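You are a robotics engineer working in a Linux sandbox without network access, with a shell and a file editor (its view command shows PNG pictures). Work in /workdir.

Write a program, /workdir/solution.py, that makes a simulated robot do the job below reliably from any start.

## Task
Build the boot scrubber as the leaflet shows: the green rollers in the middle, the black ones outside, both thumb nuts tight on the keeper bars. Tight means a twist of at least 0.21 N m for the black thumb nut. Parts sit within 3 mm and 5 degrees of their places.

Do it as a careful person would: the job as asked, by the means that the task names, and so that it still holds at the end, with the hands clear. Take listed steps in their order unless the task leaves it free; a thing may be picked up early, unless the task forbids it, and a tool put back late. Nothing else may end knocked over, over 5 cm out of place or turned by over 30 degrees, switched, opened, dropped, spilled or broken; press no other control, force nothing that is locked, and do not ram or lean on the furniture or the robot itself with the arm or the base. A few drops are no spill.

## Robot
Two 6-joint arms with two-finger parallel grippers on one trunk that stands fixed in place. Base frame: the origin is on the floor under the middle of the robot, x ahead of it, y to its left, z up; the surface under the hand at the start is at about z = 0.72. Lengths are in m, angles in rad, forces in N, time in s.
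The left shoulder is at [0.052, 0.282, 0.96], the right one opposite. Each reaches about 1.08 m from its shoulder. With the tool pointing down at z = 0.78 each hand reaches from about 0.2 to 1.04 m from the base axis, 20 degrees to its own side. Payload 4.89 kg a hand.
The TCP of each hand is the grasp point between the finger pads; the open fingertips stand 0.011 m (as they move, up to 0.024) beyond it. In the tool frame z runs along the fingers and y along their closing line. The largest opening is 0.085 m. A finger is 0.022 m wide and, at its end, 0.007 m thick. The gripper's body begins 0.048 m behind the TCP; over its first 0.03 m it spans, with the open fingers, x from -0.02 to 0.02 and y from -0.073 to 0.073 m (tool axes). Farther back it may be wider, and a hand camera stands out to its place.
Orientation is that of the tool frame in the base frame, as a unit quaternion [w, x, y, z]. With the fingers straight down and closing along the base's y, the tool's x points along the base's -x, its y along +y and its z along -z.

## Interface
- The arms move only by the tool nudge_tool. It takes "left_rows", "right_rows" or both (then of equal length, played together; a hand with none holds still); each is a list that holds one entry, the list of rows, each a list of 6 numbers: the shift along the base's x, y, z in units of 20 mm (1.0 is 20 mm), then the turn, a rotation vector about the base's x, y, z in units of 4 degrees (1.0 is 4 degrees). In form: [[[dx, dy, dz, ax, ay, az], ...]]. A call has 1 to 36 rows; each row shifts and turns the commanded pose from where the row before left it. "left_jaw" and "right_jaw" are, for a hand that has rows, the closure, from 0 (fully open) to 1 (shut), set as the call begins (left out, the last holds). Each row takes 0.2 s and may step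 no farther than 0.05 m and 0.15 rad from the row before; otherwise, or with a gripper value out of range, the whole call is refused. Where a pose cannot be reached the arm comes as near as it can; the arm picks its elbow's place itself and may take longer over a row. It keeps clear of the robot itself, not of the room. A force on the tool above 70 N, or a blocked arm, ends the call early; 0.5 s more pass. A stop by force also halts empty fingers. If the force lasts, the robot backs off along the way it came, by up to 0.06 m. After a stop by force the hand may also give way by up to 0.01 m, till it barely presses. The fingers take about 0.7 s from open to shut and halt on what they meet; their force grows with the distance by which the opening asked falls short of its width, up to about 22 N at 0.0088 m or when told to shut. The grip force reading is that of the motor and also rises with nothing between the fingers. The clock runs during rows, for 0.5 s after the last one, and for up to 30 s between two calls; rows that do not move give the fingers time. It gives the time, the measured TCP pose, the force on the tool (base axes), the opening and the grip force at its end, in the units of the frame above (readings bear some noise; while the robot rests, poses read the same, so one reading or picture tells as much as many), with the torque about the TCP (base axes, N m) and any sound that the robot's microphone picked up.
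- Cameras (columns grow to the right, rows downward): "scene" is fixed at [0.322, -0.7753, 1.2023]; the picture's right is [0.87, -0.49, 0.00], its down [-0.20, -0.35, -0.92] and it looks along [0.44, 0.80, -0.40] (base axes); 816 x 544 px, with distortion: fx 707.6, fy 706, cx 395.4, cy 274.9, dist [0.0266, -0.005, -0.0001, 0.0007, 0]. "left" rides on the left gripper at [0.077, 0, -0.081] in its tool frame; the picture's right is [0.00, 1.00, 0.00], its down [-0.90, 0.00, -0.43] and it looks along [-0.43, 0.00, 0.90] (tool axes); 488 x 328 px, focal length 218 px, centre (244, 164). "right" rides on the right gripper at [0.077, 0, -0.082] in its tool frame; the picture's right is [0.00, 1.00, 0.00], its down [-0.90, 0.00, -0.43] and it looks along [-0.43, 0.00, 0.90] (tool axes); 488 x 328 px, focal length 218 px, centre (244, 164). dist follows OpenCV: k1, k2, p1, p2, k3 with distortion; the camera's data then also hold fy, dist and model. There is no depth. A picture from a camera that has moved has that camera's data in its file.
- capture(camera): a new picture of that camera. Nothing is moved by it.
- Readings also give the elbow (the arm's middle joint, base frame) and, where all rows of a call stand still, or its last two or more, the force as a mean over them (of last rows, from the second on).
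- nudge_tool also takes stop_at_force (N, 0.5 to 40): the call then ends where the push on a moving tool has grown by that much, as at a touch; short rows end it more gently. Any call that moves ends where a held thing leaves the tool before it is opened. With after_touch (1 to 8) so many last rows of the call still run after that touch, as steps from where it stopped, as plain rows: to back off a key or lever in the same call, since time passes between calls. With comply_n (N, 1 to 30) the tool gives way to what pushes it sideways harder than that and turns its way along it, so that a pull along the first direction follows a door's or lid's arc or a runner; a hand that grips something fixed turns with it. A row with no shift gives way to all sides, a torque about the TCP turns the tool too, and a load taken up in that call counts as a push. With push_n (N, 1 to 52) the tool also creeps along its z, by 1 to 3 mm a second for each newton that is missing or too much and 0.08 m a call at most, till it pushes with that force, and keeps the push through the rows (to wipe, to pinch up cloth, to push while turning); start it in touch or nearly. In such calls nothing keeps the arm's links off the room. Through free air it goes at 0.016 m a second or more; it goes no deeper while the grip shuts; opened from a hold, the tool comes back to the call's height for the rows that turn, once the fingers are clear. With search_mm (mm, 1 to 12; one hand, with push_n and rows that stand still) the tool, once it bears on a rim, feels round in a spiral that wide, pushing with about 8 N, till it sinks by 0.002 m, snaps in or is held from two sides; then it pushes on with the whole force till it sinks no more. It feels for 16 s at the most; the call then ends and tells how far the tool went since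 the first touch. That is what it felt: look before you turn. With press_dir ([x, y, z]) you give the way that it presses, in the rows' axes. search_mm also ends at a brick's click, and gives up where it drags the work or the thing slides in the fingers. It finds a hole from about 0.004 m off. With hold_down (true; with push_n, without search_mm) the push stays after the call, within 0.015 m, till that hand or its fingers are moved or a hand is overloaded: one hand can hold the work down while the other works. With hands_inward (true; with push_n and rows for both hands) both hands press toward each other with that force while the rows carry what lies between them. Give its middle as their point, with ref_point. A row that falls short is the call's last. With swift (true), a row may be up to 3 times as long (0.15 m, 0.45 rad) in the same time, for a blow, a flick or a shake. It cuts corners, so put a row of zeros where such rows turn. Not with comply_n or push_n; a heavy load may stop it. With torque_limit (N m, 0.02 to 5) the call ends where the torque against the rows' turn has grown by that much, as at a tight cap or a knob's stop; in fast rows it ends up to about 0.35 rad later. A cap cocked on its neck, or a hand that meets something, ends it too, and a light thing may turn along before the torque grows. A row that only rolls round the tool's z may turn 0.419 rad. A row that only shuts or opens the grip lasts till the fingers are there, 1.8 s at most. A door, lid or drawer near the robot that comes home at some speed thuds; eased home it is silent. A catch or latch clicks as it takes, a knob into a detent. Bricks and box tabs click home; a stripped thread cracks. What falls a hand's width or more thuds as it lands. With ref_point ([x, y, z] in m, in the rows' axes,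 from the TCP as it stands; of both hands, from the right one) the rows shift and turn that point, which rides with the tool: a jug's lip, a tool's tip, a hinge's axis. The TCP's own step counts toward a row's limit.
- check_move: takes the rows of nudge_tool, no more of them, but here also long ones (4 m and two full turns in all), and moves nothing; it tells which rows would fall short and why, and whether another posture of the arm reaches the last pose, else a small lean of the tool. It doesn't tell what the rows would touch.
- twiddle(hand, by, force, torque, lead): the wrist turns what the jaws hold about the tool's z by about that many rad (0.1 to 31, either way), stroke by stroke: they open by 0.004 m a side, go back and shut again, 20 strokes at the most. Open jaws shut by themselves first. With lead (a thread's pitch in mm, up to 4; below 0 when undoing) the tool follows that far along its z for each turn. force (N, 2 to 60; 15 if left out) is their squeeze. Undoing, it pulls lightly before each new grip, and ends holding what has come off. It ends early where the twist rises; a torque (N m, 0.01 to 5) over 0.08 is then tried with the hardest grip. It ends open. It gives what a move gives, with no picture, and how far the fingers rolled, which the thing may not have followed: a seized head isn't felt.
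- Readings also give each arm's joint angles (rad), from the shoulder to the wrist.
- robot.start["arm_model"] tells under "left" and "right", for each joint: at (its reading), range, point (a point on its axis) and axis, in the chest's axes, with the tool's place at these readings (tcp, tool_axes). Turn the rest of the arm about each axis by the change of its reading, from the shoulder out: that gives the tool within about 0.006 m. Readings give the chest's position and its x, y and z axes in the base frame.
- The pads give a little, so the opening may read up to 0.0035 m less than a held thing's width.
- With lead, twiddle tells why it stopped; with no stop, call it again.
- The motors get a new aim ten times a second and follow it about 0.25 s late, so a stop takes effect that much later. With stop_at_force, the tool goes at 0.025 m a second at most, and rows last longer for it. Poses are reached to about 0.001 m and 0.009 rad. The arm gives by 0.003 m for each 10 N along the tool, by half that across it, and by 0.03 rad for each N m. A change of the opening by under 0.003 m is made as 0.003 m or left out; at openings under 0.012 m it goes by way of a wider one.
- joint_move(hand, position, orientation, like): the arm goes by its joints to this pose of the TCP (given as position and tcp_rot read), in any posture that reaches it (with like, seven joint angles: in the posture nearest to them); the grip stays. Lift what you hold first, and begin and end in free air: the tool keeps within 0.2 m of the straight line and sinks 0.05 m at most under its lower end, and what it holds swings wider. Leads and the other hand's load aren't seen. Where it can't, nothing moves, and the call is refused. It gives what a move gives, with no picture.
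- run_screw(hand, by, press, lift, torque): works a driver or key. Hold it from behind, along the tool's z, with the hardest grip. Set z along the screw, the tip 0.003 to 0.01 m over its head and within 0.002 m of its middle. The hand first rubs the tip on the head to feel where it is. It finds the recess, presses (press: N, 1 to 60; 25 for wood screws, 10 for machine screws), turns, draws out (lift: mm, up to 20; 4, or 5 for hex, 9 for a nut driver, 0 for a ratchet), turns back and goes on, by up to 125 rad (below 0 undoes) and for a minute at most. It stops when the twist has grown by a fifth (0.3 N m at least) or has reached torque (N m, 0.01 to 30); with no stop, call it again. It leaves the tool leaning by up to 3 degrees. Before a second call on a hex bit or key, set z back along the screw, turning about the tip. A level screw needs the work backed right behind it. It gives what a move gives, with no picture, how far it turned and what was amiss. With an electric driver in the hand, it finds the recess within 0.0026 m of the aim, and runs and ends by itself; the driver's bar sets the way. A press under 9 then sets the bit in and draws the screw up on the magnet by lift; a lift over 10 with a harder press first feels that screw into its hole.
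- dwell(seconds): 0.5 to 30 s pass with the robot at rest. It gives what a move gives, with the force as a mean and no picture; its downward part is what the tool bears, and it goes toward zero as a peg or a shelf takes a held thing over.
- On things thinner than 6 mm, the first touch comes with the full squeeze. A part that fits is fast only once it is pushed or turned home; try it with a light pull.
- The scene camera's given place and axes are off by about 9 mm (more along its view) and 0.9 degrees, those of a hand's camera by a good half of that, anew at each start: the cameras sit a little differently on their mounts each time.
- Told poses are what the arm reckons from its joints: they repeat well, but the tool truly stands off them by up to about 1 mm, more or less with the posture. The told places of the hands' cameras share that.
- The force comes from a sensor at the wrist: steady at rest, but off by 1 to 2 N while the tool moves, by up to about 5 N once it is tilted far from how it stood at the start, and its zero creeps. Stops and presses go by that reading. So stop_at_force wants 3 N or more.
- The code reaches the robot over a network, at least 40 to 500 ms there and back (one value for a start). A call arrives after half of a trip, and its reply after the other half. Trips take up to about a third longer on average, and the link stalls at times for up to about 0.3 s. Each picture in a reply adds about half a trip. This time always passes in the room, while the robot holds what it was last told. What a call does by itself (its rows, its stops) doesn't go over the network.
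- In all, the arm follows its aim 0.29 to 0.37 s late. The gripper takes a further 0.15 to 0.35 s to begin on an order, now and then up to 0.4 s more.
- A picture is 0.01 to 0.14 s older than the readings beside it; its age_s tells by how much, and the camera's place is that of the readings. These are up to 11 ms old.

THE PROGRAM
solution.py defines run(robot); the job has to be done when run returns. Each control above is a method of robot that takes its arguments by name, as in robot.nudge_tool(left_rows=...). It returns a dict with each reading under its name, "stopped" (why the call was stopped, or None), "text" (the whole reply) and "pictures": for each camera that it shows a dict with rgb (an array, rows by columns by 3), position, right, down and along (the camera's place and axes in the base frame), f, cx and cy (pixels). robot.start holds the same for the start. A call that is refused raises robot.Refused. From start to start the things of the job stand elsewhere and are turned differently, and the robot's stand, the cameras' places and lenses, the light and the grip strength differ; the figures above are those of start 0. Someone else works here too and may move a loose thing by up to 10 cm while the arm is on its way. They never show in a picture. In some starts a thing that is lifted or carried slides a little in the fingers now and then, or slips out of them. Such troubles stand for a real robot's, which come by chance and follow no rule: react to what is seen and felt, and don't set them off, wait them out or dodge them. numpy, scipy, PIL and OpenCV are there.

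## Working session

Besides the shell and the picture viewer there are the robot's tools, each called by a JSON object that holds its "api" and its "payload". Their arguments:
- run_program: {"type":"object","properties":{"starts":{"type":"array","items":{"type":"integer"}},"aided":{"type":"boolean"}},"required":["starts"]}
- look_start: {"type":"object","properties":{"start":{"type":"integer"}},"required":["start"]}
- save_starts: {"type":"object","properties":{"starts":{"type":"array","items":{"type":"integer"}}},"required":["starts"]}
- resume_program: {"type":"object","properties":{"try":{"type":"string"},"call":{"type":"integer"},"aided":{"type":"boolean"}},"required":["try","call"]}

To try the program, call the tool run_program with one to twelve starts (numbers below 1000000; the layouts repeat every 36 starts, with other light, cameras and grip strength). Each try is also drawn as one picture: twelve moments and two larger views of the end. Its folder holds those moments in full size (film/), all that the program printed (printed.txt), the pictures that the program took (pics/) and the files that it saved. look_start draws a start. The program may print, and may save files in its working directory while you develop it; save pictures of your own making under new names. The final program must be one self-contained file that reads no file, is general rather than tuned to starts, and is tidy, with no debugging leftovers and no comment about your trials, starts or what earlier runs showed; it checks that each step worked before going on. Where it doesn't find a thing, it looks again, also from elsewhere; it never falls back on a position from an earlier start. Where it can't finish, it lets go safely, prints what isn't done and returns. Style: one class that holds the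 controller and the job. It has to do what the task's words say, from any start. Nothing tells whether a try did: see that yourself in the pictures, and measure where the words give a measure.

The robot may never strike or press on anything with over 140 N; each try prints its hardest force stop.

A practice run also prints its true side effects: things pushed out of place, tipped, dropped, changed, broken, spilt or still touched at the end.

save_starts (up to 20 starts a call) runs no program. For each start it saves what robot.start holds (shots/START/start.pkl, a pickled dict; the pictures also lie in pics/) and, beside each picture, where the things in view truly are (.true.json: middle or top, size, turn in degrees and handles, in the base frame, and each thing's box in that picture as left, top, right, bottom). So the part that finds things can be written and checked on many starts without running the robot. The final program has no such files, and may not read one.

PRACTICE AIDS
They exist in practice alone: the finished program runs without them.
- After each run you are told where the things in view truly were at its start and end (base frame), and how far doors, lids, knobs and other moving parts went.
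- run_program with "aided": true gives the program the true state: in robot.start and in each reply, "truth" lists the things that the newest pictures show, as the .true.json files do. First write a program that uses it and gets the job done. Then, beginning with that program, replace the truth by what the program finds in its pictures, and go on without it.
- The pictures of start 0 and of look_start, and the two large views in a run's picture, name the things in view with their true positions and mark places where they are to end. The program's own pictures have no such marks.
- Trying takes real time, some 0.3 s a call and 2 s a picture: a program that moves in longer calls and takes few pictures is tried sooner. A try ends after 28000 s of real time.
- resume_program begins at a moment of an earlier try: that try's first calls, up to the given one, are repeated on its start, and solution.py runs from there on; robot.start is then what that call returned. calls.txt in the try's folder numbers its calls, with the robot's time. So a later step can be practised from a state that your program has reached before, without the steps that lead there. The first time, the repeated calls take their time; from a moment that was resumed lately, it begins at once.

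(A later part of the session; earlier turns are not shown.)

```bash
cd /workdir && cat src/a_geometry.py
```

```text
"""Builds the boot scrubber: green rollers, black rollers, keeper bars, thumb nuts.

Poses are 4 x 4 matrices in the robot's base frame and lengths are in metres, except
that the bounds of solids are written in millimetres. The kit's axes have their origin
on the board under the middle of the scrubber's frame, with x away from the robot.
"""
import functools
import itertools
import math
from collections import namedtuple
from types import SimpleNamespace

import cv2
import numpy as np
from numpy.linalg import inv, norm
from scipy.spatial.transform import Rotation

MM = 0.001
DEG = math.pi / 180
HANDS = ("right", "left")
OTHER = {"right": "left", "left": "right"}
UP = np.array([0.0, 0.0, 1.0])
DOWN = np.diag([-1.0, 1.0, -1.0, 1.0])      # the tool pointing down, closing along y

Solid = namedtuple("Solid", "centre half axis")
Mark = namedtuple("Mark", "feature pieces facing squareness", defaults=[None, 0.35])
Fit = namedtuple("Fit", "change match points")


class Trouble(Exception):
    """A step did not work out."""


# ---------------------------------------------------------------------------- geometry

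def shift(x=0.0, y=0.0, z=0.0):
    pose = np.eye(4)
    pose[:3, 3] = x, y, z
    return pose


def turn(x=0.0, y=0.0, z=0.0):
    """The rotation by the rotation vector (x, y, z)."""
    pose = np.eye(4)
    pose[:3, :3] = cv2.Rodrigues(np.array([x, y, z], float))[0]
    return pose


def nudge(change):
    return shift(*change[:3]) @ turn(*change[3:6])


def moved(pose, points):
    return np.asarray(points) @ pose[:3, :3].T + pose[:3, 3]


def angle_between(a, b):
    return math.atan2(norm(np.cross(a, b)), np.dot(a, b))


def swing(a, b):
    """The rotation vector of the shortest turn from direction a to direction b."""
    axis = np.cross(a, b)
    return axis / max(norm(axis), 1e-9) * angle_between(a, b)


def solid(x, y, z, axis=None):
    """The box between these bounds (mm), or the cylinder along `axis` that fills it."""
    bounds = np.sort([x, y, z], axis=1) * MM
    return Solid(bounds.mean(axis=1), (bounds[:, 1] - bounds[:, 0]) / 2, axis)


def vertices(body, sides=24):
    if body.axis is None:
        return body.centre + body.half * np.array(list(itertools.product((-1, 1), repeat=3)))
    angles = np.arange(sides) * 2 * math.pi / sides
    ring = np.c_[np.cos(angles), np.sin(angles)] / math.cos(math.pi / sides)
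    ends = (-1, 1) if body.half[body.axis] else (0,)
    return body.centre + body.half * np.vstack([np.insert(ring, body.axis, e, 1) for e in ends])


def skin(body, step):
    """Points about `step` apart on the surface of a solid."""
    lines = [np.linspace(-1, 1, math.ceil(2 * half / step) + 1) for half in body.half]
    grid = np.array(list(itertools.product(*lines)))
    grid = grid[np.abs(grid).max(axis=1) == 1]
    if body.axis is not None:
        across = [i for i in range(3) if i != body.axis]
        square = grid[:, across]
        scale = np.abs(square).max(axis=1) / np.maximum(norm(square, axis=1), 1e-9)
        grid[:, across] = square * scale[:, None]
    return body.centre + body.half * grid


def distance(body, points):
    """Signed distances of points, given in the solid's axes, from its surface."""
    local = np.abs(points - body.centre)
    if body.axis is None:
        over = local - body.half
    else:
        a, b, c = body.axis, (body.axis + 1) % 3, (body.axis + 2) % 3
        over = np.c_[local[:, a] - body.half[a], np.hypot(local[:, b], local[:, c]) - body.half[b]]
    return norm(np.maximum(over, 0), axis=1) + np.minimum(over.max(axis=1), 0)


def clearance(obstacles, points, radii=0.0):
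    """The least distance of points (or balls) from obstacles, given as (pose, solids)."""
    least = 0.05
    middle = points.mean(axis=0)
    extent = norm(points - middle, axis=1).max() + np.max(radii)
    for pose, solids in obstacles:
        local = (points - pose[:3, 3]) @ pose[:3, :3]
        centre = (middle - pose[:3, 3]) @ pose[:3, :3]
        for body in solids:
            if (np.abs(centre - body.centre) - body.half).max() < extent + least:
                least = min(least, (distance(body, local) - radii).min())
    return least


# ------------------------------------------------------------------- the kit and bench

SIDES = (-1, 1)
BENCH_Z = 0.72
BOARD_THICKNESS = 12 * MM
BOARD = solid((-155, 135), (-375, 375), (-12, 0))
BENCH = solid((-212, 400), (-640, 640), (-50, -12))
WALLS = [solid((-600, 600), (615, 700), (-50, 900)), solid((420, 500), (-800, 700), (-50, 900))]
FRAME = ([solid((-110, 110), (-110, 110), (0, 4))]
         + [solid((-110, 110), (s * 90, s * 110), (0, 36)) for s in SIDES]
         + [solid((-3, 3), (s * 97, s * 103), (36, 62), 2) for s in SIDES]
         + [solid((r * 53, r * 59), (s * 97, s * 103), (36, 48), 2) for r in SIDES for s in SIDES])
CLEATS = ([solid((s * 110, s * 117), (-22, 22), (0, 6)) for s in SIDES]
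          + [solid((-22, 22), (s * 110, s * 117), (0, 6)) for s in SIDES])
CRADLES = [solid((r * 92, r * 108), (s * 148, s * 246), (0, 26)) for r in SIDES for s in SIDES]
LEAFLET = solid((0, 60), (-210, 210), (0, 297))         # from its foot, up along the sheet
LEAFLET_PRINT = solid((0, 1), (-220, 220), (18, 310))
LEAFLET_LEAN = 26 * DEG

BRUSH = solid((-69, 69), (-18.5, 18.5), (-18.5, 18.5), 0)
COLLARS = [solid((s * 86, s * 89), (-6.5, 6.5), (-6.5, 6.5), 0) for s in SIDES]
JOURNALS = [solid((s * 89, s * 110), (-3.5, 3.5), (-3.5, 3.5), 0) for s in SIDES]
BAR = solid((-110, 110), (-10, 10), (-6, 6))
NUT_HEAD = solid((-14, 14), (-14, 14), (-5.5, 5.5), 2)
NUT_BOSS = solid((-7, 7), (-7, 7), (-10.5, -5.5), 2)
CHAMFERED_HEAD = np.vstack([vertices(solid((-r, r), (-r, r), (-z, z), 2))
                            for r, z in ((13.9, 4.3), (12.9, 5.4))])


def holes(xs, z, radius):
    return [vertices(solid((x - radius, x + radius), (-radius, radius), (z, z), 2), 12) for x in xs]


def edges(*ends):
    """Straight edges (x0, y0, x1, y1, z in mm) whose face lies to their right from above."""
    return [np.array([(x0, y0, z), (x1, y1, z)]) * MM for x0, y0, x1, y1, z in ends]


def wall_marks(s):
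    """The outer edges of the top of the frame's wall on side s, without its slots."""
    teeth = ((-106, -93), (-75, -37), (-19, 19), (37, 75), (93, 106))
    return [Mark("steel", edges(*[(s * a, s * 110, s * b, s * 110, 36) for a, b in teeth],
                                (s * 108.3, s * 108, s * 108.3, s * 92, 36),
                                (s * -108.3, s * 92, s * -108.3, s * 108, 36)))]


def bar_marks(s):
    """The bar's wide face on side s, with its holes, and its narrow face on that side."""
    corners = vertices(BAR)
    return [Mark("yellow", [corners[corners[:, 2] * s > 0]], s * UP, 0.55),
            Mark("hole", holes((-56, 0, 56), 6 * s, 3.5), s * UP, 0.55),
            Mark("yellow", [corners[corners[:, 1] * s > 0]], np.array([0, s, 0]), 0.55)]


def fitted_bar_marks(side):
    """The top of the bar on this side of the frame: its pins in their holes, its stud, and
    its long edges, each only where no side face shows under it."""
    stud = np.vstack(holes([0], 48, 3.5) + holes([0], 61.5, 3))
    marks = [Mark("hole", holes((-56, 56), 48, 3.5) + [stud])]
    marks += [Mark("yellow", edges((s * -108, s * 10, s * 108, s * 10, 48)), np.array([0, -s, 0]), 0)
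              for s in SIDES]
    return [mark._replace(pieces=[piece + (0, side * 0.1, 0) for piece in mark.pieces])
            for mark in marks]


FLOOR_MARKS = [Mark("steel", edges(*[(s * 109.7, s * a, s * 109.7, s * b, 4)
                                     for s in SIDES for a, b in ((80, 27), (-27, -80))]))]
STUD_MARKS = [Mark("hole", [vertices(solid((-3, 3), (s * 97, s * 103), (48, 61.7), 2), 12)])
              for s in SIDES]
FRAME_MARKS = wall_marks(-1) + wall_marks(1) + FLOOR_MARKS



def blob(*layers):
    """Patches that stand for a part from above, from (length, width, weight), in mm."""
    return [(-x / 2 * MM, x / 2 * MM, -y / 2 * MM, y / 2 * MM, weight) for x, y, weight in layers]


ROLLER = dict(
    solids=[BRUSH] + COLLARS + JOURNALS, width=37 * MM, height=17 * MM, stretches=4,
    blob=blob((156, 52, -0.5), (140, 36, 1)),
    marks=[Mark("brush", [vertices(BRUSH) * (1, 0.97, 0.97)]),
           Mark("steel", [vertices(body, 12) for body in COLLARS + JOURNALS])])
KINDS = {
    "green roller": SimpleNamespace(colour="green", **ROLLER),
    "black roller": SimpleNamespace(colour="black", **ROLLER),
    "keeper bar": SimpleNamespace(
        colour="yellow", solids=[BAR], width=20 * MM, height=5 * MM, stretches=5,
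        blob=blob((236, 36, -0.5), (220, 20, 1)), marks=bar_marks(1) + bar_marks(-1)),
    "thumb nut": SimpleNamespace(
        colour="black", solids=[NUT_HEAD, NUT_BOSS], width=28 * MM, height=5 * MM, stretches=1,
        blob=blob((50, 50, -0.38), (34, 34, 0), (25, 17, 0.76)),
        marks=[Mark("dark", [CHAMFERED_HEAD, vertices(NUT_BOSS)]),
               Mark("dark", holes([0], 5.0, 3.0), UP), Mark("dark", holes([0], -10.0, 3.0), -UP)]),
}

# The places of the parts in the kit's axes, in the order of the leaflet's steps.
PLACES = {
    "far green roller": ("green roller", shift(0.028, 0, 0.031) @ turn(z=90 * DEG)),
    "near green roller": ("green roller", shift(-0.028, 0, 0.031) @ turn(z=90 * DEG)),
    "far black roller": ("black roller", shift(0.084, 0, 0.031) @ turn(z=90 * DEG)),
    "near black roller": ("black roller", shift(-0.084, 0, 0.031) @ turn(z=90 * DEG)),
    "right keeper bar": ("keeper bar", shift(0, -0.1, 0.042)),
    "left keeper bar": ("keeper bar", shift(0, 0.1, 0.042)),
    "right thumb nut": ("thumb nut", shift(0, -0.1, 0.0585)),
    "left thumb nut": ("thumb nut", shift(0, 0.1, 0.0585)),
}


# --------------------------------------------------------------------------- the robot

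FULL_OPENING = 0.0852


def fingertip(opening):
    """How far the fingertips stand beyond the TCP; their linkage swings on an arc."""
    return math.sqrt(0.0575 ** 2 - (opening / 2 - 0.0057) ** 2) - 0.033


def finger_solids(opening):
    half, tip = opening / 2 / MM, fingertip(opening) / MM
    return [body for s in SIDES for body in (
        solid((-11, 11), (s * half, s * (half + 6.5)), (tip - 38, tip)),
        solid((-7.5, 7.5), (s * (half + 6), s * (half + 13)), (tip - 45, tip - 7)),
        solid((-14, 14), (s * half, s * (half + 31)), (tip - 58, tip - 42)))]


KNUCKLES = solid((-20, 20), (-70, 70), (-80, -50))
HAND_BODY = [KNUCKLES, solid((-40, 40), (-40, 40), (-190, -66), 2),
             solid((40, 104), (-18, 18), (-118, -72)), solid((-60, -35), (-20, 20), (-145, -95))]
LINK_RADII = np.array([0.05, 0.055, 0.065, 0.055, 0.05, 0.07])


@functools.lru_cache(maxsize=None)
def hand_skin(opening_mm):
    fingers = finger_solids(min(opening_mm * MM, FULL_OPENING))
    return np.vstack([skin(body, 8 * MM) for body in fingers]
                     + [skin(body, 16 * MM) for body in HAND_BODY])


def arm_geometry(model, chest):
    point, axis = np.array(model["point"]), np.array(model["axis"])
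    return SimpleNamespace(
        shoulder=point[0] + chest, offset=(point[5] - point[0]) @ axis[1],
        upper=norm(np.cross(point[3] - point[1], axis[1])),
        fore=norm(np.cross(point[4] - point[3], axis[1])),
        link=norm(np.cross(point[6] - point[5], axis[6])),
        hand=norm(np.cross(model["tcp"] - point[5], axis[5])))


def posture(arm, tool):
    """How the arm stands with its tool at this pose: the reach it has to spare, its heading,
    the roll of its wrist, and points on its links from the wrist to the elbow."""
    wrist = tool[:3, 3] - arm.hand * tool[:3, 2]
    x, y, _ = wrist - arm.shoulder
    heading = math.atan2(y, x) - math.asin(arm.offset / max(math.hypot(x, y), 0.2))
    side = np.array([-math.sin(heading), math.cos(heading), 0.0])
    link = np.cross(tool[:3, 2], side)
    link /= max(norm(link), 1e-9)
    joint = wrist - arm.link * link
    end = joint - arm.offset * side
    span = norm(end - arm.shoulder)
    along = (end - arm.shoulder) / span
    ahead = (arm.upper ** 2 - arm.fore ** 2 + span ** 2) / (2 * span)
    rise = math.sqrt(max(arm.upper ** 2 - ahead ** 2, 0))
    elbow = arm.shoulder + ahead * along + rise * np.cross(along, side)
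    return SimpleNamespace(
        spare=arm.upper + arm.fore - span, heading=heading,
        roll=math.atan2(-tool[:3, 1] @ link, -tool[:3, 0] @ link),
        links=np.array([wrist, joint, end, 0.8 * end + 0.2 * elbow, (end + elbow) / 2, elbow]))


def way(arm, start, goal, step, turn_step):
    """Poses from start to goal on a straight line, the wrist rolling within its range."""
    ends = []
    for pose in (start, goal):
        lean = swing(UP, -pose[:3, 2])
        level = turn(*-lean) @ pose @ DOWN
        yaw = math.atan2(level[1, 0], level[0, 0])
        stand = posture(arm, pose)
        yaw += 2 * math.pi * round((stand.heading + stand.roll - yaw) / (2 * math.pi))
        ends.append(np.r_[pose[:3, 3], lean, yaw])
    change = ends[1] - ends[0]
    count = max(1, math.ceil(norm(change[:3]) / step),
                math.ceil((norm(change[3:6]) + abs(change[6])) / turn_step))
    return [nudge(v) @ turn(z=v[6]) @ DOWN for v in np.linspace(*ends, count + 1)]
```

```bash
cd /workdir && cat src/b_vision.py src/c_grips.py
```

```text
# ------------------------------------------------------------------------------ vision

CELL = 2 * MM                       # of the maps that show the bench from above
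LEAST_CONTRAST = {"steel": 0.035, "yellow": 0.05, "hole": 0.06, "dark": 0.07, "brush": 0.06}


def project(view, points):
    """The pixels of points that are given in the camera's axes."""
    return points[..., :2] / np.maximum(points[..., 2:], 0.005) * view.focal + view.centre


def sample(image, pixels):
    pixels = np.clip(pixels, -9, 9999).astype(np.float32)
    return cv2.remap(image, pixels[..., 0], pixels[..., 1], cv2.INTER_LINEAR)


def cover(view, pose, solids, margin=0):
    """The mask of the pixels that these solids cover, widened by `margin` pixels."""
    mask = np.zeros(view.rgb.shape[:2], np.uint8)
    for body in solids:
        points = moved(inv(view.camera) @ pose, skin(body, max(body.half.max() / 2, 0.004)))
        points = points[points[:, 2] > 0.01]
        if len(points) > 2:
            hull = cv2.convexHull(np.round(project(view, points)).astype(np.int32))
            cv2.fillConvexPoly(mask, hull, 1)
    return cv2.dilate(mask, np.ones((2 * margin + 1,) * 2, np.uint8)) > 0


def masked(view, mask):
    """The same view with these pixels left out."""
    return SimpleNamespace(**{**vars(view), "free": view.free * ~mask})


def is_wood(rgb):
    red, green, blue = np.moveaxis(np.log(rgb), -1, 0)
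    return (red - blue > 0.24) & (red - blue < 0.6) & (red > green) & (green > 4.2)


def colour_maps(rgb, wood):
    """Images of the features whose edges are fitted, and masks of the colours that are
    looked for. Both are relative to the board's wood, which cancels light and cast."""
    red, green, blue = np.moveaxis(rgb / wood.astype(np.float32), -1, 0)
    light, reddish, bluish = np.log(green), np.log(red / green), np.log(blue / green)
    disc = cv2.getStructuringElement(cv2.MORPH_ELLIPSE, (7, 7))
    yellow = 1 + np.maximum(red + green - 2 * blue, 0)
    features = {"steel": blue, "dark": -red, "yellow": yellow, "hole": -yellow,
                "brush": cv2.GaussianBlur(cv2.morphologyEx(-red, cv2.MORPH_CLOSE, disc), (0, 0), 1)}
    is_green = (reddish < -0.4) & (bluish < 0.2)
    is_blue = (reddish < -0.3) & (bluish > 0.4)
    is_yellow = (bluish < -0.6) & (reddish > -0.2)
    masks = {"green": is_green, "blue": is_blue, "yellow": is_yellow,
             "black": np.clip((0.8 - green) / 0.42, 0, 1) * (bluish > -0.15) * ~is_green * ~is_blue,
             "white": (light > 0.22) & (bluish > 0.03)}
    return features, {name: mask.astype(np.float32) for name, mask in masks.items()}


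def outline(view, pieces, to_camera):
    """Points about 3 pixels apart on the joint outline of convex pieces, with their pixels,
    the outline's inward normals there, and the share of it that each stands for."""
    rings = []
    for piece in pieces:
        pixels = project(view, moved(to_camera, piece))
        if len(piece) == 2:
            first, second = np.array([0]), np.array([1])
        else:
            first = cv2.convexHull(pixels.astype(np.float32), returnPoints=False).ravel()
            second = np.roll(first, -1)
        along = pixels[second] - pixels[first]
        length = np.maximum(norm(along, axis=1), 1e-6)
        normal = np.c_[-along[:, 1], along[:, 0]] / length[:, None]
        count = np.clip(np.round(length / 3), 1, 80).astype(int)
        edge = np.repeat(np.arange(len(count)), count)
        part = (np.arange(len(edge)) - (np.cumsum(count) - count)[edge] + 0.5) / count[edge]
        points = piece[first[edge]] + part[:, None] * (piece[second] - piece[first])[edge]
        rings.append((points, normal[edge], np.minimum(length / count / 3, 1)[edge],
                      normal, (normal * pixels[first]).sum(axis=1)))
    points, normals, shares = (np.concatenate([ring[i] for ring in rings]) for i in range(3))
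    pixels = project(view, moved(to_camera, points))
    outer = np.ones(len(points), bool)
    for *_, normal, level in rings:
        if len(normal) > 2:
            outer &= (pixels @ normal.T - level).min(axis=1) < 0.2
    return points[outer], pixels[outer], normals[outer], shares[outer]


def find_edges(view, marks, to_camera, reach):
    """Looks for the picture's edges within `reach` pixels of the marks' outlines. Returns the
    visible outline points, their normals, the levels along these at which the edges lie,
    their weights and whether an edge was there."""
    steps = np.arange(-reach - 1.5, reach + 1.6, 0.5)
    found = [(np.zeros((0, 3)), np.zeros((0, 2)), np.zeros(0), np.zeros(0), np.zeros(0, bool))]
    eye = inv(to_camera)[:3, 3]
    for mark in marks:
        sight = eye - np.vstack(mark.pieces).mean(axis=0)
        if mark.facing is not None and mark.facing @ sight < mark.squareness * norm(sight):
            continue
        points, pixels, normals, shares = outline(view, mark.pieces, to_camera)
        lines = pixels[:, None] + steps[:, None] * normals[:, None]
        profile, free = sample(view.features[mark.feature], lines), sample(view.free, lines) > 0.99
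        rise = profile[:, 4:] - profile[:, :-4]
        contrast = (rise / np.abs(profile[:, 4:] + profile[:, :-4] + 1e-6))[:, 1:-1]
        before, peak, after = rise[:, :-2], rise[:, 1:-1], rise[:, 2:]
        is_edge = ((peak >= before) & (peak > after) & free[:, 5:-1] & free[:, 1:-5]
                   & (contrast > LEAST_CONTRAST[mark.feature]))
        merit = is_edge * contrast * np.exp(-0.7 * (steps[3:-3] / reach) ** 2)
        best = (np.arange(len(points)), merit.argmax(axis=1))
        there = is_edge[best]
        fine = (after - before)[best] / np.maximum((2 * peak - before - after)[best], 1e-6) / 2
        levels = (pixels * normals).sum(axis=1) + there * (steps[3:-3][best[1]] + fine / 2)
        weights = np.sqrt(shares) * (0.35 if mark.feature == "brush" else 1.0)
        seen = free[:, len(steps) // 2 - 4:len(steps) // 2 + 5].all(axis=1)
        found.append([item[seen] for item in (points, normals, levels, weights, there)])
    return [np.concatenate(items) for items in zip(*found)]


def fit_edges(sights, spread, reaches, guess=0.0):
    """Finds the change that lays models on their edges in pictures. A sight is a view, its
    marks, and a function from the change to the model's pose in the camera's axes;
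    `spread` tells how large each element of the change is expected to be."""
    spread = np.asarray(spread, float)
    state = guess / np.maximum(spread, 1e-9)
    for reach in reaches:
        rows = []
        for view, marks, place in sights:
            points, normals, levels, weights, there = find_edges(
                view, marks, place(state * spread), reach)
            misses = np.array([
                ((project(view, moved(place((state + probe) * spread), points)) * normals).sum(1)
                 - levels) * weights for probe in np.r_[[0 * state], 0.01 * np.eye(len(state))]])
            rows.append(np.c_[misses[0], (misses[1:] - misses[0]).T / 0.01, weights ** 2, there])
        rows = np.vstack(rows)
        miss, slope, share, there = rows[:, 0], rows[:, 1:-2], rows[:, -2], rows[:, -1]
        step = np.zeros(len(state))
        for scale in np.linspace(reach / 2, max(reach / 5, 0.5), 5):
            trust = there / (1 + ((miss + slope @ step) / scale) ** 2) / scale ** 2 / 4
            step = -np.linalg.solve(slope.T * trust @ slope + np.eye(len(state)),
                                    slope.T @ (trust * miss) + state)
        state = state + step
    close = there * np.exp(-((miss + slope @ step) / 1.0) ** 2 / 2)
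    return Fit(state * spread, close @ share / max(share.sum(), 1e-6), share.sum())


def fit_pose(views, marks, pose, spread, reaches=(6, 4, 3, 2, 2)):
    """Refines a model's pose; `spread` is in mm and degrees, in the model's own axes."""
    sights = [(view, marks, lambda change, seen=inv(view.camera) @ pose: seen @ nudge(change))
              for view in views]
    fit = fit_edges(sights, np.multiply(spread, [MM] * 3 + [DEG] * 3), reaches)
    return pose @ nudge(fit.change), fit


def best_fit(views, marks, starts, spread):
    """Fits a model from several starting poses, and returns the result that matches best."""
    tries = sorted((fit_pose(views, marks, start, spread, (7, 5, 3)) for start in starts),
                   key=lambda result: -result[1].match)
    return max((fit_pose(views, marks, pose, spread, (3, 2, 2)) for pose, _ in tries[:5]),
               key=lambda result: result[1].match)


def colour_share(views, kind, pose, stretches=1):
    """The share of the part's body, as far as it is in view, that has the part's colour; of
    several stretches along it, the least."""
    body, shares = kind.solids[0], []
    for middle in np.linspace(-1, 1, 2 * stretches + 1)[1::2]:
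        stretch = body._replace(centre=body.centre + body.half * (middle, 0, 0),
                                half=body.half / (stretches, 1, 1))
        inside = [cover(view, pose, [stretch]) * view.free for view in views]
        hits = sum((mask * view.masks[kind.colour]).sum() for mask, view in zip(inside, views))
        area = sum(mask.sum() for mask in inside)
        if area > 150:
            shares.append(hits / area)
    return min(shares, default=0)


def plan_view(views, masks, origin, shape, cell=CELL):
    """A map from above of the plane of `origin`, whose rows and columns run along its x and y:
    1 where the masks show their colour, -1 where they don't, 0 where nothing is seen."""
    rows, columns = np.indices(shape)
    points = np.dstack([rows * cell, columns * cell, 0 * rows])
    total, weight = np.zeros(shape), np.full(shape, 1e-3)
    for view, mask in zip(views, masks):
        seen = moved(inv(view.camera) @ origin, points)
        pixels = project(view, seen)
        steepness = (view.camera[2, 3] - origin[2, 3]) / norm(seen, axis=2)
        trust = sample(view.free, pixels) * steepness ** 4
        total += trust * (2 * sample(mask, pixels) - 1)
        weight += trust
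    return (total / weight).astype(np.float32)


def stencil(patches, angle, cell=CELL):
    """A filter for maps, turned by `angle`: rectangles (x0, x1, y0, y1, weight), later ones
    replacing earlier ones, each with its weight spread over what is left of it."""
    size = math.ceil(max(math.hypot(max(-p[0], p[1]), max(-p[2], p[3])) for p in patches) / cell)
    rows, columns = (np.indices((2 * size + 1,) * 2) - size) * cell
    x = rows * math.cos(angle) + columns * math.sin(angle)
    y = columns * math.cos(angle) - rows * math.sin(angle)
    owner = np.zeros(x.shape, int)
    for number, (x0, x1, y0, y1, _) in enumerate(patches, 1):
        owner[(x >= x0) & (x <= x1) & (y >= y0) & (y <= y1)] = number
    weights = np.array([0] + [patch[4] for patch in patches])
    return (weights / np.maximum(np.bincount(owner.ravel()), 1))[owner].astype(np.float32)


def matches(chart, origin, patches, angles, least, cell=CELL):
    """Yields the poses at which the patches match the map with a score of at least `least`,
    best first, each with its score."""
    scores = np.array([cv2.filter2D(chart, -1, stencil(patches, angle, cell),
                                    borderType=cv2.BORDER_CONSTANT) for angle in angles])
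    best, which = scores.max(axis=0), scores.argmax(axis=0)
    rows, columns = np.indices(chart.shape)
    while best.max() >= least:
        row, column = np.unravel_index(best.argmax(), best.shape)
        angle = angles[which[row, column]]
        yield origin @ shift(row * cell, column * cell) @ turn(z=angle), float(best[row, column])
        x = ((rows - row) * math.cos(angle) + (columns - column) * math.sin(angle)) * cell
        y = ((columns - column) * math.cos(angle) - (rows - row) * math.sin(angle)) * cell
        best[(np.abs(x) <= patches[0][1]) & (np.abs(y) <= patches[0][3])] = 0


# ------------------------------------------------------------------------------- grips

# A grip's pose is the tool's in the part's axes. Its width may shrink by its slack, where the
# part turns to lie square between the pads.
Grip = namedtuple("Grip", "cost pose width slack", defaults=[0.0])
Option = namedtuple("Option", "cost tool opening note", defaults=[None])
NO_OPTION = Option(math.inf, None, None)


def grips(width, offsets, pitches, depths, roll=0.0):
    """Grips across the part's y. The offset along its x (mm), the tool's pitch (degrees) and
    how far the fingertips pass its middle (mm) each come as {value: cost}."""
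    return [Grip(a + b + c, turn(x=roll) @ shift(x=offset * MM) @ turn(y=pitch * DEG)
                 @ shift(z=fingertip(width) - depth * MM) @ DOWN, width)
            for offset, a in offsets.items() for pitch, b in pitches.items()
            for depth, c in depths.items()]


def skewed_bar_grips(roll, across, high, skews, offsets, pitches, depths):
    """Grips on two faces of a bar, `across` mm apart and `high` mm high, that the pads meet at
    one of the angles in `skews` (degrees: cost)."""
    found = []
    for skew, cost in skews.items():
        width = (across * math.cos(skew * DEG) + high * abs(math.sin(skew * DEG))) * MM
        found += [grip._replace(cost=grip.cost + cost, slack=width - across * MM)
                  for grip in grips(width, offsets, pitches, depths, (roll + skew) * DEG)]
    return found


def both_signs(costs):
    return {sign * value: cost for value, cost in costs.items() for sign in SIDES}


def seating_grips(kind):
    """The grips in which a part can go to its place. A roller is held toward the end on the
    camera's side, so that the camera sees that end's collar."""
    width = KINDS[kind].width
    if kind == "thumb nut":
        return grips(width, {0: 0}, both_signs({0: 0, 8: 1, 15: 3}), {6: 0, 3.5: 2})
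    if kind == "keeper bar":
        return grips(width, both_signs({0: 0, 20: 2, 40: 5}), both_signs({0: 0, 10: 1, 20: 3}),
                     {3.5: 0, 1.5: 2.5})
    return grips(width, {-22: 0, -36: 0.8, -50: 3}, both_signs({0: 0, 10: 1, 20: 3}),
                 {11: 0, 7: 1, 4: 4})


def shifting_grips(kind):
    """The wider choice of grips in which a part can be laid down elsewhere."""
    width = KINDS[kind].width
    if kind == "thumb nut":
        pitches = {0: 0, 15: 0, 25: 0, 35: 0, 45: 0, 55: 0, 70: 0, 90: 0, 110: 0, 135: 0}
        return grips(width, {0: 0}, both_signs(pitches), {6: 0, 3.5: 1, 1: 4})
    pitches = both_signs({0: 0, 12: 0.5, 24: 1})
    if kind == "keeper bar":
        offsets = both_signs({0: 0, 25: 0.5, 50: 3, 75: 8})
        on_side = [grip for s in SIDES for grip in skewed_bar_grips(
            s * 90, 12, 20, {0: 0, -s * 12: 3, -s * 24: 6}, offsets, {0: 0}, {1: 1, -2: 0, -4: 2})]
        return on_side + skewed_bar_grips(0, 20, 12, both_signs({0: 0, 12: 3, 24: 6}), offsets,
                                          pitches, {3.5: 0, 1: 2.5})
    on_journal = [grip for roll in (0, -30, 30) for grip in grips(
        7 * MM, both_signs({106: 8 + abs(roll) / 10}), both_signs({0: 0, 12: 2}), {6: 0}, roll * DEG)]
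    return on_journal + grips(width, both_signs({0: 0, 25: 0.5, 50: 2}), pitches,
                              {11: 0, 7: 1, 3: 4})


def spins(kind):
    """Turns of a part in itself, which change nothing about it."""
    if kind == "thumb nut":
        return [turn(z=angle * DEG) for angle in range(0, 360, 15)]
    rolls = (0, 180) if kind == "keeper bar" else range(-36, 37, 6)
    return [turn(z=flip) @ turn(x=roll * DEG) for flip in (0, math.pi) for roll in rolls]


def tidied(kind, pose, ahead):
    """The same pose of a part, with its axes chosen as level and upright as its shape allows.
    A bar with a face nearly on top is taken to rest on the opposite one."""
    x, y, z = pose[:3, :3].T
    upright = (UP - x[2] * x) / max(norm(UP - x[2] * x), 1e-9)
    if kind == "thumb nut":
        y = np.cross(z, ahead) if abs(z[2]) > 0.99 else np.cross(UP, z)
        x = np.cross(y / norm(y), z)
    elif kind != "keeper bar" or abs(z @ upright) > math.cos(15 * DEG):
        z = upright
    elif abs(y @ upright) > math.cos(15 * DEG):
        z = np.cross(x, upright)
    elif z[2] < 0:
        z = -z
    result = pose.copy()
    result[:3, :3] = np.c_[x, np.cross(z, x), z]
    return result


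def attitudes(kind):
    """The ways in which a part may lie that its outline from above doesn't tell apart."""
    if kind == "thumb nut":
        return [turn(), turn(x=math.pi)] + [turn(z=azimuth * DEG) @ turn(y=tilt * DEG)
                                            for tilt in (28, 58, 90, 125)
                                            for azimuth in range(0, 360, 45)]
    rolls = (0, 45, 90, 135) if kind == "keeper bar" else (0,)
    return [shift(z=rise * MM) @ turn(y=pitch * DEG) @ turn(x=roll * DEG)
            for rise in (0, -12, 12) for pitch in (0, -8, 8, -18, 18) for roll in rolls]


def slides(kind):
    """Ways in which a held part may have slid and turned between the fingers."""
    near = (0, -6, 6) if kind == "thumb nut" else (0, -7, 7, -14, 14, -21, 21)
    far = () if kind == "thumb nut" else range(28, 106, 7)
    return ([shift(x * MM, 0, z * MM) @ turn(y=pitch * DEG)
             for x in near for z in (0, -6) for pitch in (0, -6, 6, -14, 14)]
            + [shift(s * x * MM) for x in far for s in SIDES])


def resting_spots(kind):
    """Where on the board a part can be laid down, as (cost, pose in the kit's axes). It may be
    let go at a slant from which it falls flat; a nut on its head is first stood on edge."""
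    if kind == "thumb nut":
        spots = [(x, s * y) for s in SIDES for x in (-0.09, -0.03, 0.03) for y in (0.2, 0.28, 0.33)]
        slants = ((0, 0, 10.5), (3, 12, 11.8), (3, -12, 11.8), (30, 90, 14), (30, -90, 14))
        return [(cost, shift(x, y, z * MM) @ turn(z=yaw * DEG) @ turn(y=slant * DEG))
                for x, y in spots for cost, slant, z in slants for yaw in range(0, 360, 45)]
    if kind == "keeper bar":
        spots = [shift(-0.02, s * y) for s in SIDES for y in (0.275, 0.295, 0.32, 0.345)]
        spots += [shift(-0.137, y) @ turn(z=90 * DEG) for y in (-0.15, 0, 0.15)]
        slants = ((0, 0, 6), (5, 42, 11.5), (5, -42, 11.5))
        return [(cost, spot @ shift(z=z * MM) @ turn(z=flip) @ turn(x=slant * DEG))
                for spot in spots for cost, slant, z in slants for flip in (0, math.pi)]
    spots = [(cost, y, z) for y in (0.166, 0.228) for cost, z in ((0, 0.0215), (4, 0.035))]
    spots += [(3, y, 0.0185) for y in (0.285, 0.31, 0.335)]
    return [(cost, shift(0, s * y, z)) for s in SIDES for cost, y, z in spots]
```

```bash
cd /workdir && cat devrun.py chaos.py mk.sh ed.py lg.sh; sh lg.sh 021_start19 425 470
```

```text
import copy,pickle,time,traceback,importlib,os
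import numpy as np
import prog
from prog import *
np.set_printoptions(precision=1,suppress=True,linewidth=200,sign=' ')
class Rec:
    def __init__(s,robot):
        s.robot=robot;s.start=robot.start;s.Refused=robot.Refused;s.n=0;s.truth=robot.start.get('truth');s.calls=[]
    def __getattr__(s,name):
        def f(**kw):
            r=getattr(s.robot,name)(**kw);s.n+=1
            if r.get('truth') is not None: s.truth=r['truth']
            s.calls.append((name,{k:v for k,v in kw.items() if 'rows' not in k},{k:v for k,v in r.items() if k not in('pictures','text')},r['text'][-400:] if r.get('stopped') else ''))
            return r
        return f
TN={'green roller':'green brush','black roller':'black brush','keeper bar':'keeper bar','thumb nut':'thumb nut'}
SNAP='mounts woods kit kits hand held loose leaflet cloth fitted twists'.split()
class Dev(ScrubberBuilder):
    def __init__(s,robot):
        s.events=[];s.log=open('log.txt','w',buffering=1);super().__init__(robot)
    def make_view(s,hand,picture):
        v=super().make_view(hand,picture)
        v.meta=dict(n=s.robot.n,hand=hand,tool=v.tool,camera=v.camera,opening=s.opening(hand),wood=s.woods[hand],truth=s.robot.truth,leaflet=s.leaflet,kit=s.kit)
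        return v
    def true(s,kind,pose,fresh=False):
        if s.robot.start.get('truth') is None: return ''
        if fresh: s.robot.capture(camera=s.hand)
        kind=[k for k in TN if k in kind][0]
        T=[t for t in s.robot.truth or [] if TN[kind] in t['name']]
        if not T: return 'no truth'
        c=moved(pose,[0,0,-.0025*(kind=='thumb nut')]);t=min(T,key=lambda t:norm(c-t['centre']))
        out=f"err{(c-t['centre'])*1000}"
        if kind!='thumb nut': out+=' dyaw %.1f'%((math.atan2(pose[1,0],pose[0,0])/DEG-t['yaw']+90*(kind=='keeper bar')+90)%180-90)
        if 'roller' not in kind: out+=' tilt %.0f/%s'%(angle_between(pose[:3,2],UP)/DEG,t['tilt'])
        return out
    def debug(s,tag,*a,**k):
        e=dict(k,tag=tag,a=a,n=s.robot.n,kit=s.kit,fitted=set(s.fitted))
        if 'views' in k: e['views']=[v.meta for v in k['views']]
        if 'plan' in k: e.pop('plan')
        e.pop('marks',None)
        if 'fit' in k: e['fit']=tuple(k['fit'])
        e['snap']=copy.deepcopy({k:getattr(s,k) for k in SNAP if hasattr(s,k)})
        s.events.append(e)
        h=s.hand;o=f"{s.robot.n:3d} t{s.state['time_s']:.0f} {(h or '-')[0]} {tag} {' '.join(map(str,a))}"
        if 'fit' in k:
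            f=k['fit'];o+=f" m{f.match:.2f} n{f.points:.0f} d{f.change[:3]*1000}{f.change[3:6]/DEG}"
            if tag=='calib': o+=f" kit{f.change[6:9]*1000} {f.change[9]/DEG:.2f} views {len(k['views'])}"
        for key in('share','score'):
            if key in k: o+=f" {key} {k[key]:.2f}"
        if tag in('inspect','pre','held','sits'): o+=' '+s.true(a[0],k['pose'])
        if tag=='held': o+=f" other {k['other']:.2f} {k['slid'][:3,3]*1000} {math.asin(k['slid'][0,2])/DEG:.0f} start {s.true(a[0],k['start'])}"
        if tag=='follow' and s.robot.truth:
            T=[t for t in s.robot.truth if t['name'].endswith('frame')]
            if T: o+=f" err{(k['pose'][:3,3]-T[0]['centre']+[0,0,.031])*1000} {math.atan2(k['pose'][1,0],k['pose'][0,0])/DEG:.2f}"
        if tag=='leaflet': o+=f" {(inv(s.kit)@k['pose'])[:2,3]*1000} {math.atan2(k['pose'][1,0],k['pose'][0,0])/DEG:.0f}"
        if tag=='pre':
            p=k['plan'];o+=f"\n      plan {p.cost:.1f} grip{p.grip.pose[:3,3]*1000} pitch{math.asin(p.grip.pose[0,2])/DEG:.0f} take c{p.take.cost:.1f} w{p.take.opening*1000:.0f} lean{math.acos(min(1,-p.take.tool[2,2]))/DEG:.0f} put c{p.put.cost:.1f} w{p.put.opening*1000:.0f} lean{math.acos(min(1,-p.put.tool[2,2]))/DEG:.0f} {p.put.note[1]}"
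        if tag=='survey':
            o+=' '+'; '.join(f"{p.kind[:2]}{(inv(s.kit)@p.pose)[:3,3].round(3)*1000}s{p.score:.2f}m{p.match:.2f}".replace('. ',' ').replace('.]',']').replace('  ',' ') for p in s.loose)
        if 'height' in k: o+=f" h{k['height']*1000:.1f} F{s.state[h+'_contact_force']} T{s.state[h+'_ft_torque']} w{s.opening()*1000:.1f} g{s.state[h+'_gripper_force']} {(s.state['stopped'] or '')[:60]}"
        if tag=='twiddle': o+=f" rolled {s.state.get('fingers rolled')}"
        if tag=='twist': o+=' '+' '.join('%.2f'%t for t in k['twists'])
        print(o,file=s.log)
def run(robot,cls=Dev,resume=None,action=None):
    rec=Rec(robot)
    if resume:
        r,n=resume;R=pickle.load(open(f'/workdir/runs/{r}/rec.pkl','rb'));st=robot.start
        rec.start=dict(R['start'],pictures=pickle.load(open(f'/workdir/shots/{int(r.split("start")[1])%36}/start.pkl','rb'))['pictures'])
        b=cls(rec);b.told_mounts=R.get('told',b.told_mounts)
        e=[e for e in R['events'] if e['n']<=n][-1]
        for k,v in e.get('snap',dict(mounts=R['mounts'],kit=e['kit'],fitted=e['fitted'])).items(): setattr(b,k,v)
        b.state=rec.dwell(seconds=.5);rec.start['truth']=st.get('truth',[]) if R['start'].get('truth') is not None else None
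        if action: b.run=lambda:action(b)
        else: b.set_up=lambda:None
    else: b=cls(rec)
    prog.print=lambda *a:print(f'{rec.n:3d} >>',*a,file=b.log)
    t=time.process_time()
    try: b.run()
    except Exception: traceback.print_exc(file=b.log);print('CRASH')
    print('cpu %.0f'%(time.process_time()-t),file=b.log)
    pickle.dump(dict(events=b.events,calls=rec.calls,mounts=b.mounts,told=b.told_mounts,start={k:v for k,v in rec.start.items() if k!='pictures'}),open('rec.pkl','wb'))
    print([l.strip()[:90] for l in open('log.txt') if '>>' in l and 'Not done' not in l and 'chaos' not in l][:7],len(b.fitted),{k[0]:round(v,2) for k,v in b.twists.items()})
from devrun import *
import random,devrun
class Chaos(Dev):
    plan_drops={'roller':2,'bar':2,'nut':3}
    def __init__(s,robot):
        super().__init__(robot);s.left=dict(s.plan_drops);s.rng=random.Random(int(abs(s.tool('left')[0,3])*1e4));prog.MOST_STEPS=45;s.seating=False
    def seat(s,put):
        s.seating=True
        try: return super().seat(put)
        finally: s.seating=False
    def travel(s,goal,opening=None):
        k=s.held and s.held.kind.split()[-1]
        if s.seating and k and s.left[k]>0 and s.rng.random()<.7:
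            s.left[k]-=1;f=s.rng.uniform(.5,1);a=s.tool();z=max(a[2,3],goal[2,3],s.kit[2,3]+.1)
            a=shift(z=z-a[2,3])@a;g=shift(z=z-goal[2,3])@goal
            P=way(s.arms[s.hand],a,g,.01,.05);i=int(f*(len(P)-1));j=max(0,i-4)
            s.go(a,step=.025);s.go(P[j],step=.025);w=s.opening();s.held=None;s.move(P[i],step=.02,opening=w+.012);s.set_opening(w+.012)
            print(s.robot.n,'DROP',k,(inv(s.kit)@s.tool())[:3,3]*1000,file=s.log)
            raise Trouble('chaos')
        return super().travel(goal,opening)
def run(robot): devrun.run(robot,Chaos)
cd /workdir && cat src/a_geometry.py src/b_vision.py src/c_grips.py src/d_job.py > prog.py
def sub(f,a,b,n=1):
    s=open(f).read();assert s.count(a)>=1,(f,a);assert n==0 or s.count(a)==n,(f,a,s.count(a));open(f,'w').write(s.replace(a,b))
A='src/a_geometry.py';B='src/b_vision.py';C='src/c_grips.py';D='src/d_job.py'
#!/bin/sh
# lg.sh run from to
awk -v a=$2 -v b=$3 '{ if ($1+0>0) n=$1+0; if (n>=a && n<=b) print }' runs/$1/log.txt | sed 's/  */ /g; s/\[ /[/g; s/stopped in row//; s/ (left hand): the//; s/ (right hand): the//;s/force on the tool change.*/F/' | cut -c1-${4:-210}
428 t773 l held keeper bar m0.88 n127 d[0.4 -0.3 -0. ][0. -0.2 0.2] err[0.2 -0.8 1.1] dyaw 0.3 tilt 0/0 other 0.88 [0.4 -0.3 0. ] -0 start err[-0.2 -0.5 1.1] dyaw 0.0 tilt 0/0
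428 t773 l follow m0.84 n69 d[-0.4 0.2 -0. ][0. 0. 0.] err[-0.5 -0.6 1. ] 0.01
433 t778 l entry left keeper bar
434 t784 l insert keeper bar h-0.6 F[0.1, 0.2, 0.1] T[-0.01, -0.02, 0.04] w20.0 g38.6  23 F
434 t784 l seated left keeper bar
445 t802 l follow m0.90 n330 d[0.3 -0.1 0.2][0. 0. -0.1] err[-0.1 -0.6 1.2] -0.04
445 t802 l sits far green roller m0.71 n111 d[0.1 -0.4 -1.3][-0.1 0.3 0.3] share 0.79 err[0.2 -0.6 -0.1] dyaw 0.3
445 t802 l sits near green roller m0.80 n106 d[1.2 0.5 -1.6][0. 0.3 -0.1] share 0.74 err[0.4 -0.4 -0.5] dyaw -0.1
445 t802 l sits far black roller m0.81 n111 d[-0.2 -0.2 -1.4][0.6 -0.1 -0. ] share 0.84 err[0.1 0.1 -0.3] dyaw -0.0
445 t802 l sits near black roller m0.74 n115 d[-0.2 0.4 -1.3][-0.2 0.1 -0.2] share 0.80 err[-0.5 0.2 -0.2] dyaw -0.2
445 t802 l sits left keeper bar m0.64 n401 d[-0.4 0.5 -0.9][2.2 -0. -0.2] share 0.76 err[0.6 -0.2 0.3] dyaw -0.3 tilt 2/0
452 t819 r inspect keeper bar m0.75 n354 d[-0.3 0.1 -0.2][1.5 -0.4 -0.2] share 0.81 err[-1.6 -2.6 -11.6] dyaw 8.0 tilt 8/46
455 t826 r pre keeper bar m0.41 n192 d[-0.2 1.1 -0. ][-0. -0. 0.] share 0.95 err[-2. -1.6 -11.6] dyaw 8.0 tilt 8/46
 plan 0.5 grip[0. 0. 20.8] pitch0 take c0.2 w36 lean8 put c0.3 w29 lean0 right keeper bar
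462 t837 r held keeper bar m0.40 n125 d[-0.8 -0.5 5.1][0. -2.4 0.1] err[-1.5 0. -6.8] dyaw 0.6 tilt 2/49 other 0.66 [14.8 0.2 10.4] 1 start err[-0.7 0.5 -11.9] dyaw 0.6 tilt 0/49
462 t837 r follow m0.96 n66 d[0.7 0.2 0. ][0. 0. 0.1] err[-0.2 -0.4 0.1] -0.10
467 t842 r entry right keeper bar
468 t843 r insert keeper bar h28.9 F[0.4, -0.8, 0.5] T[-0.04, 0.02, -0.05] w22.1 g39.1  5 F
```

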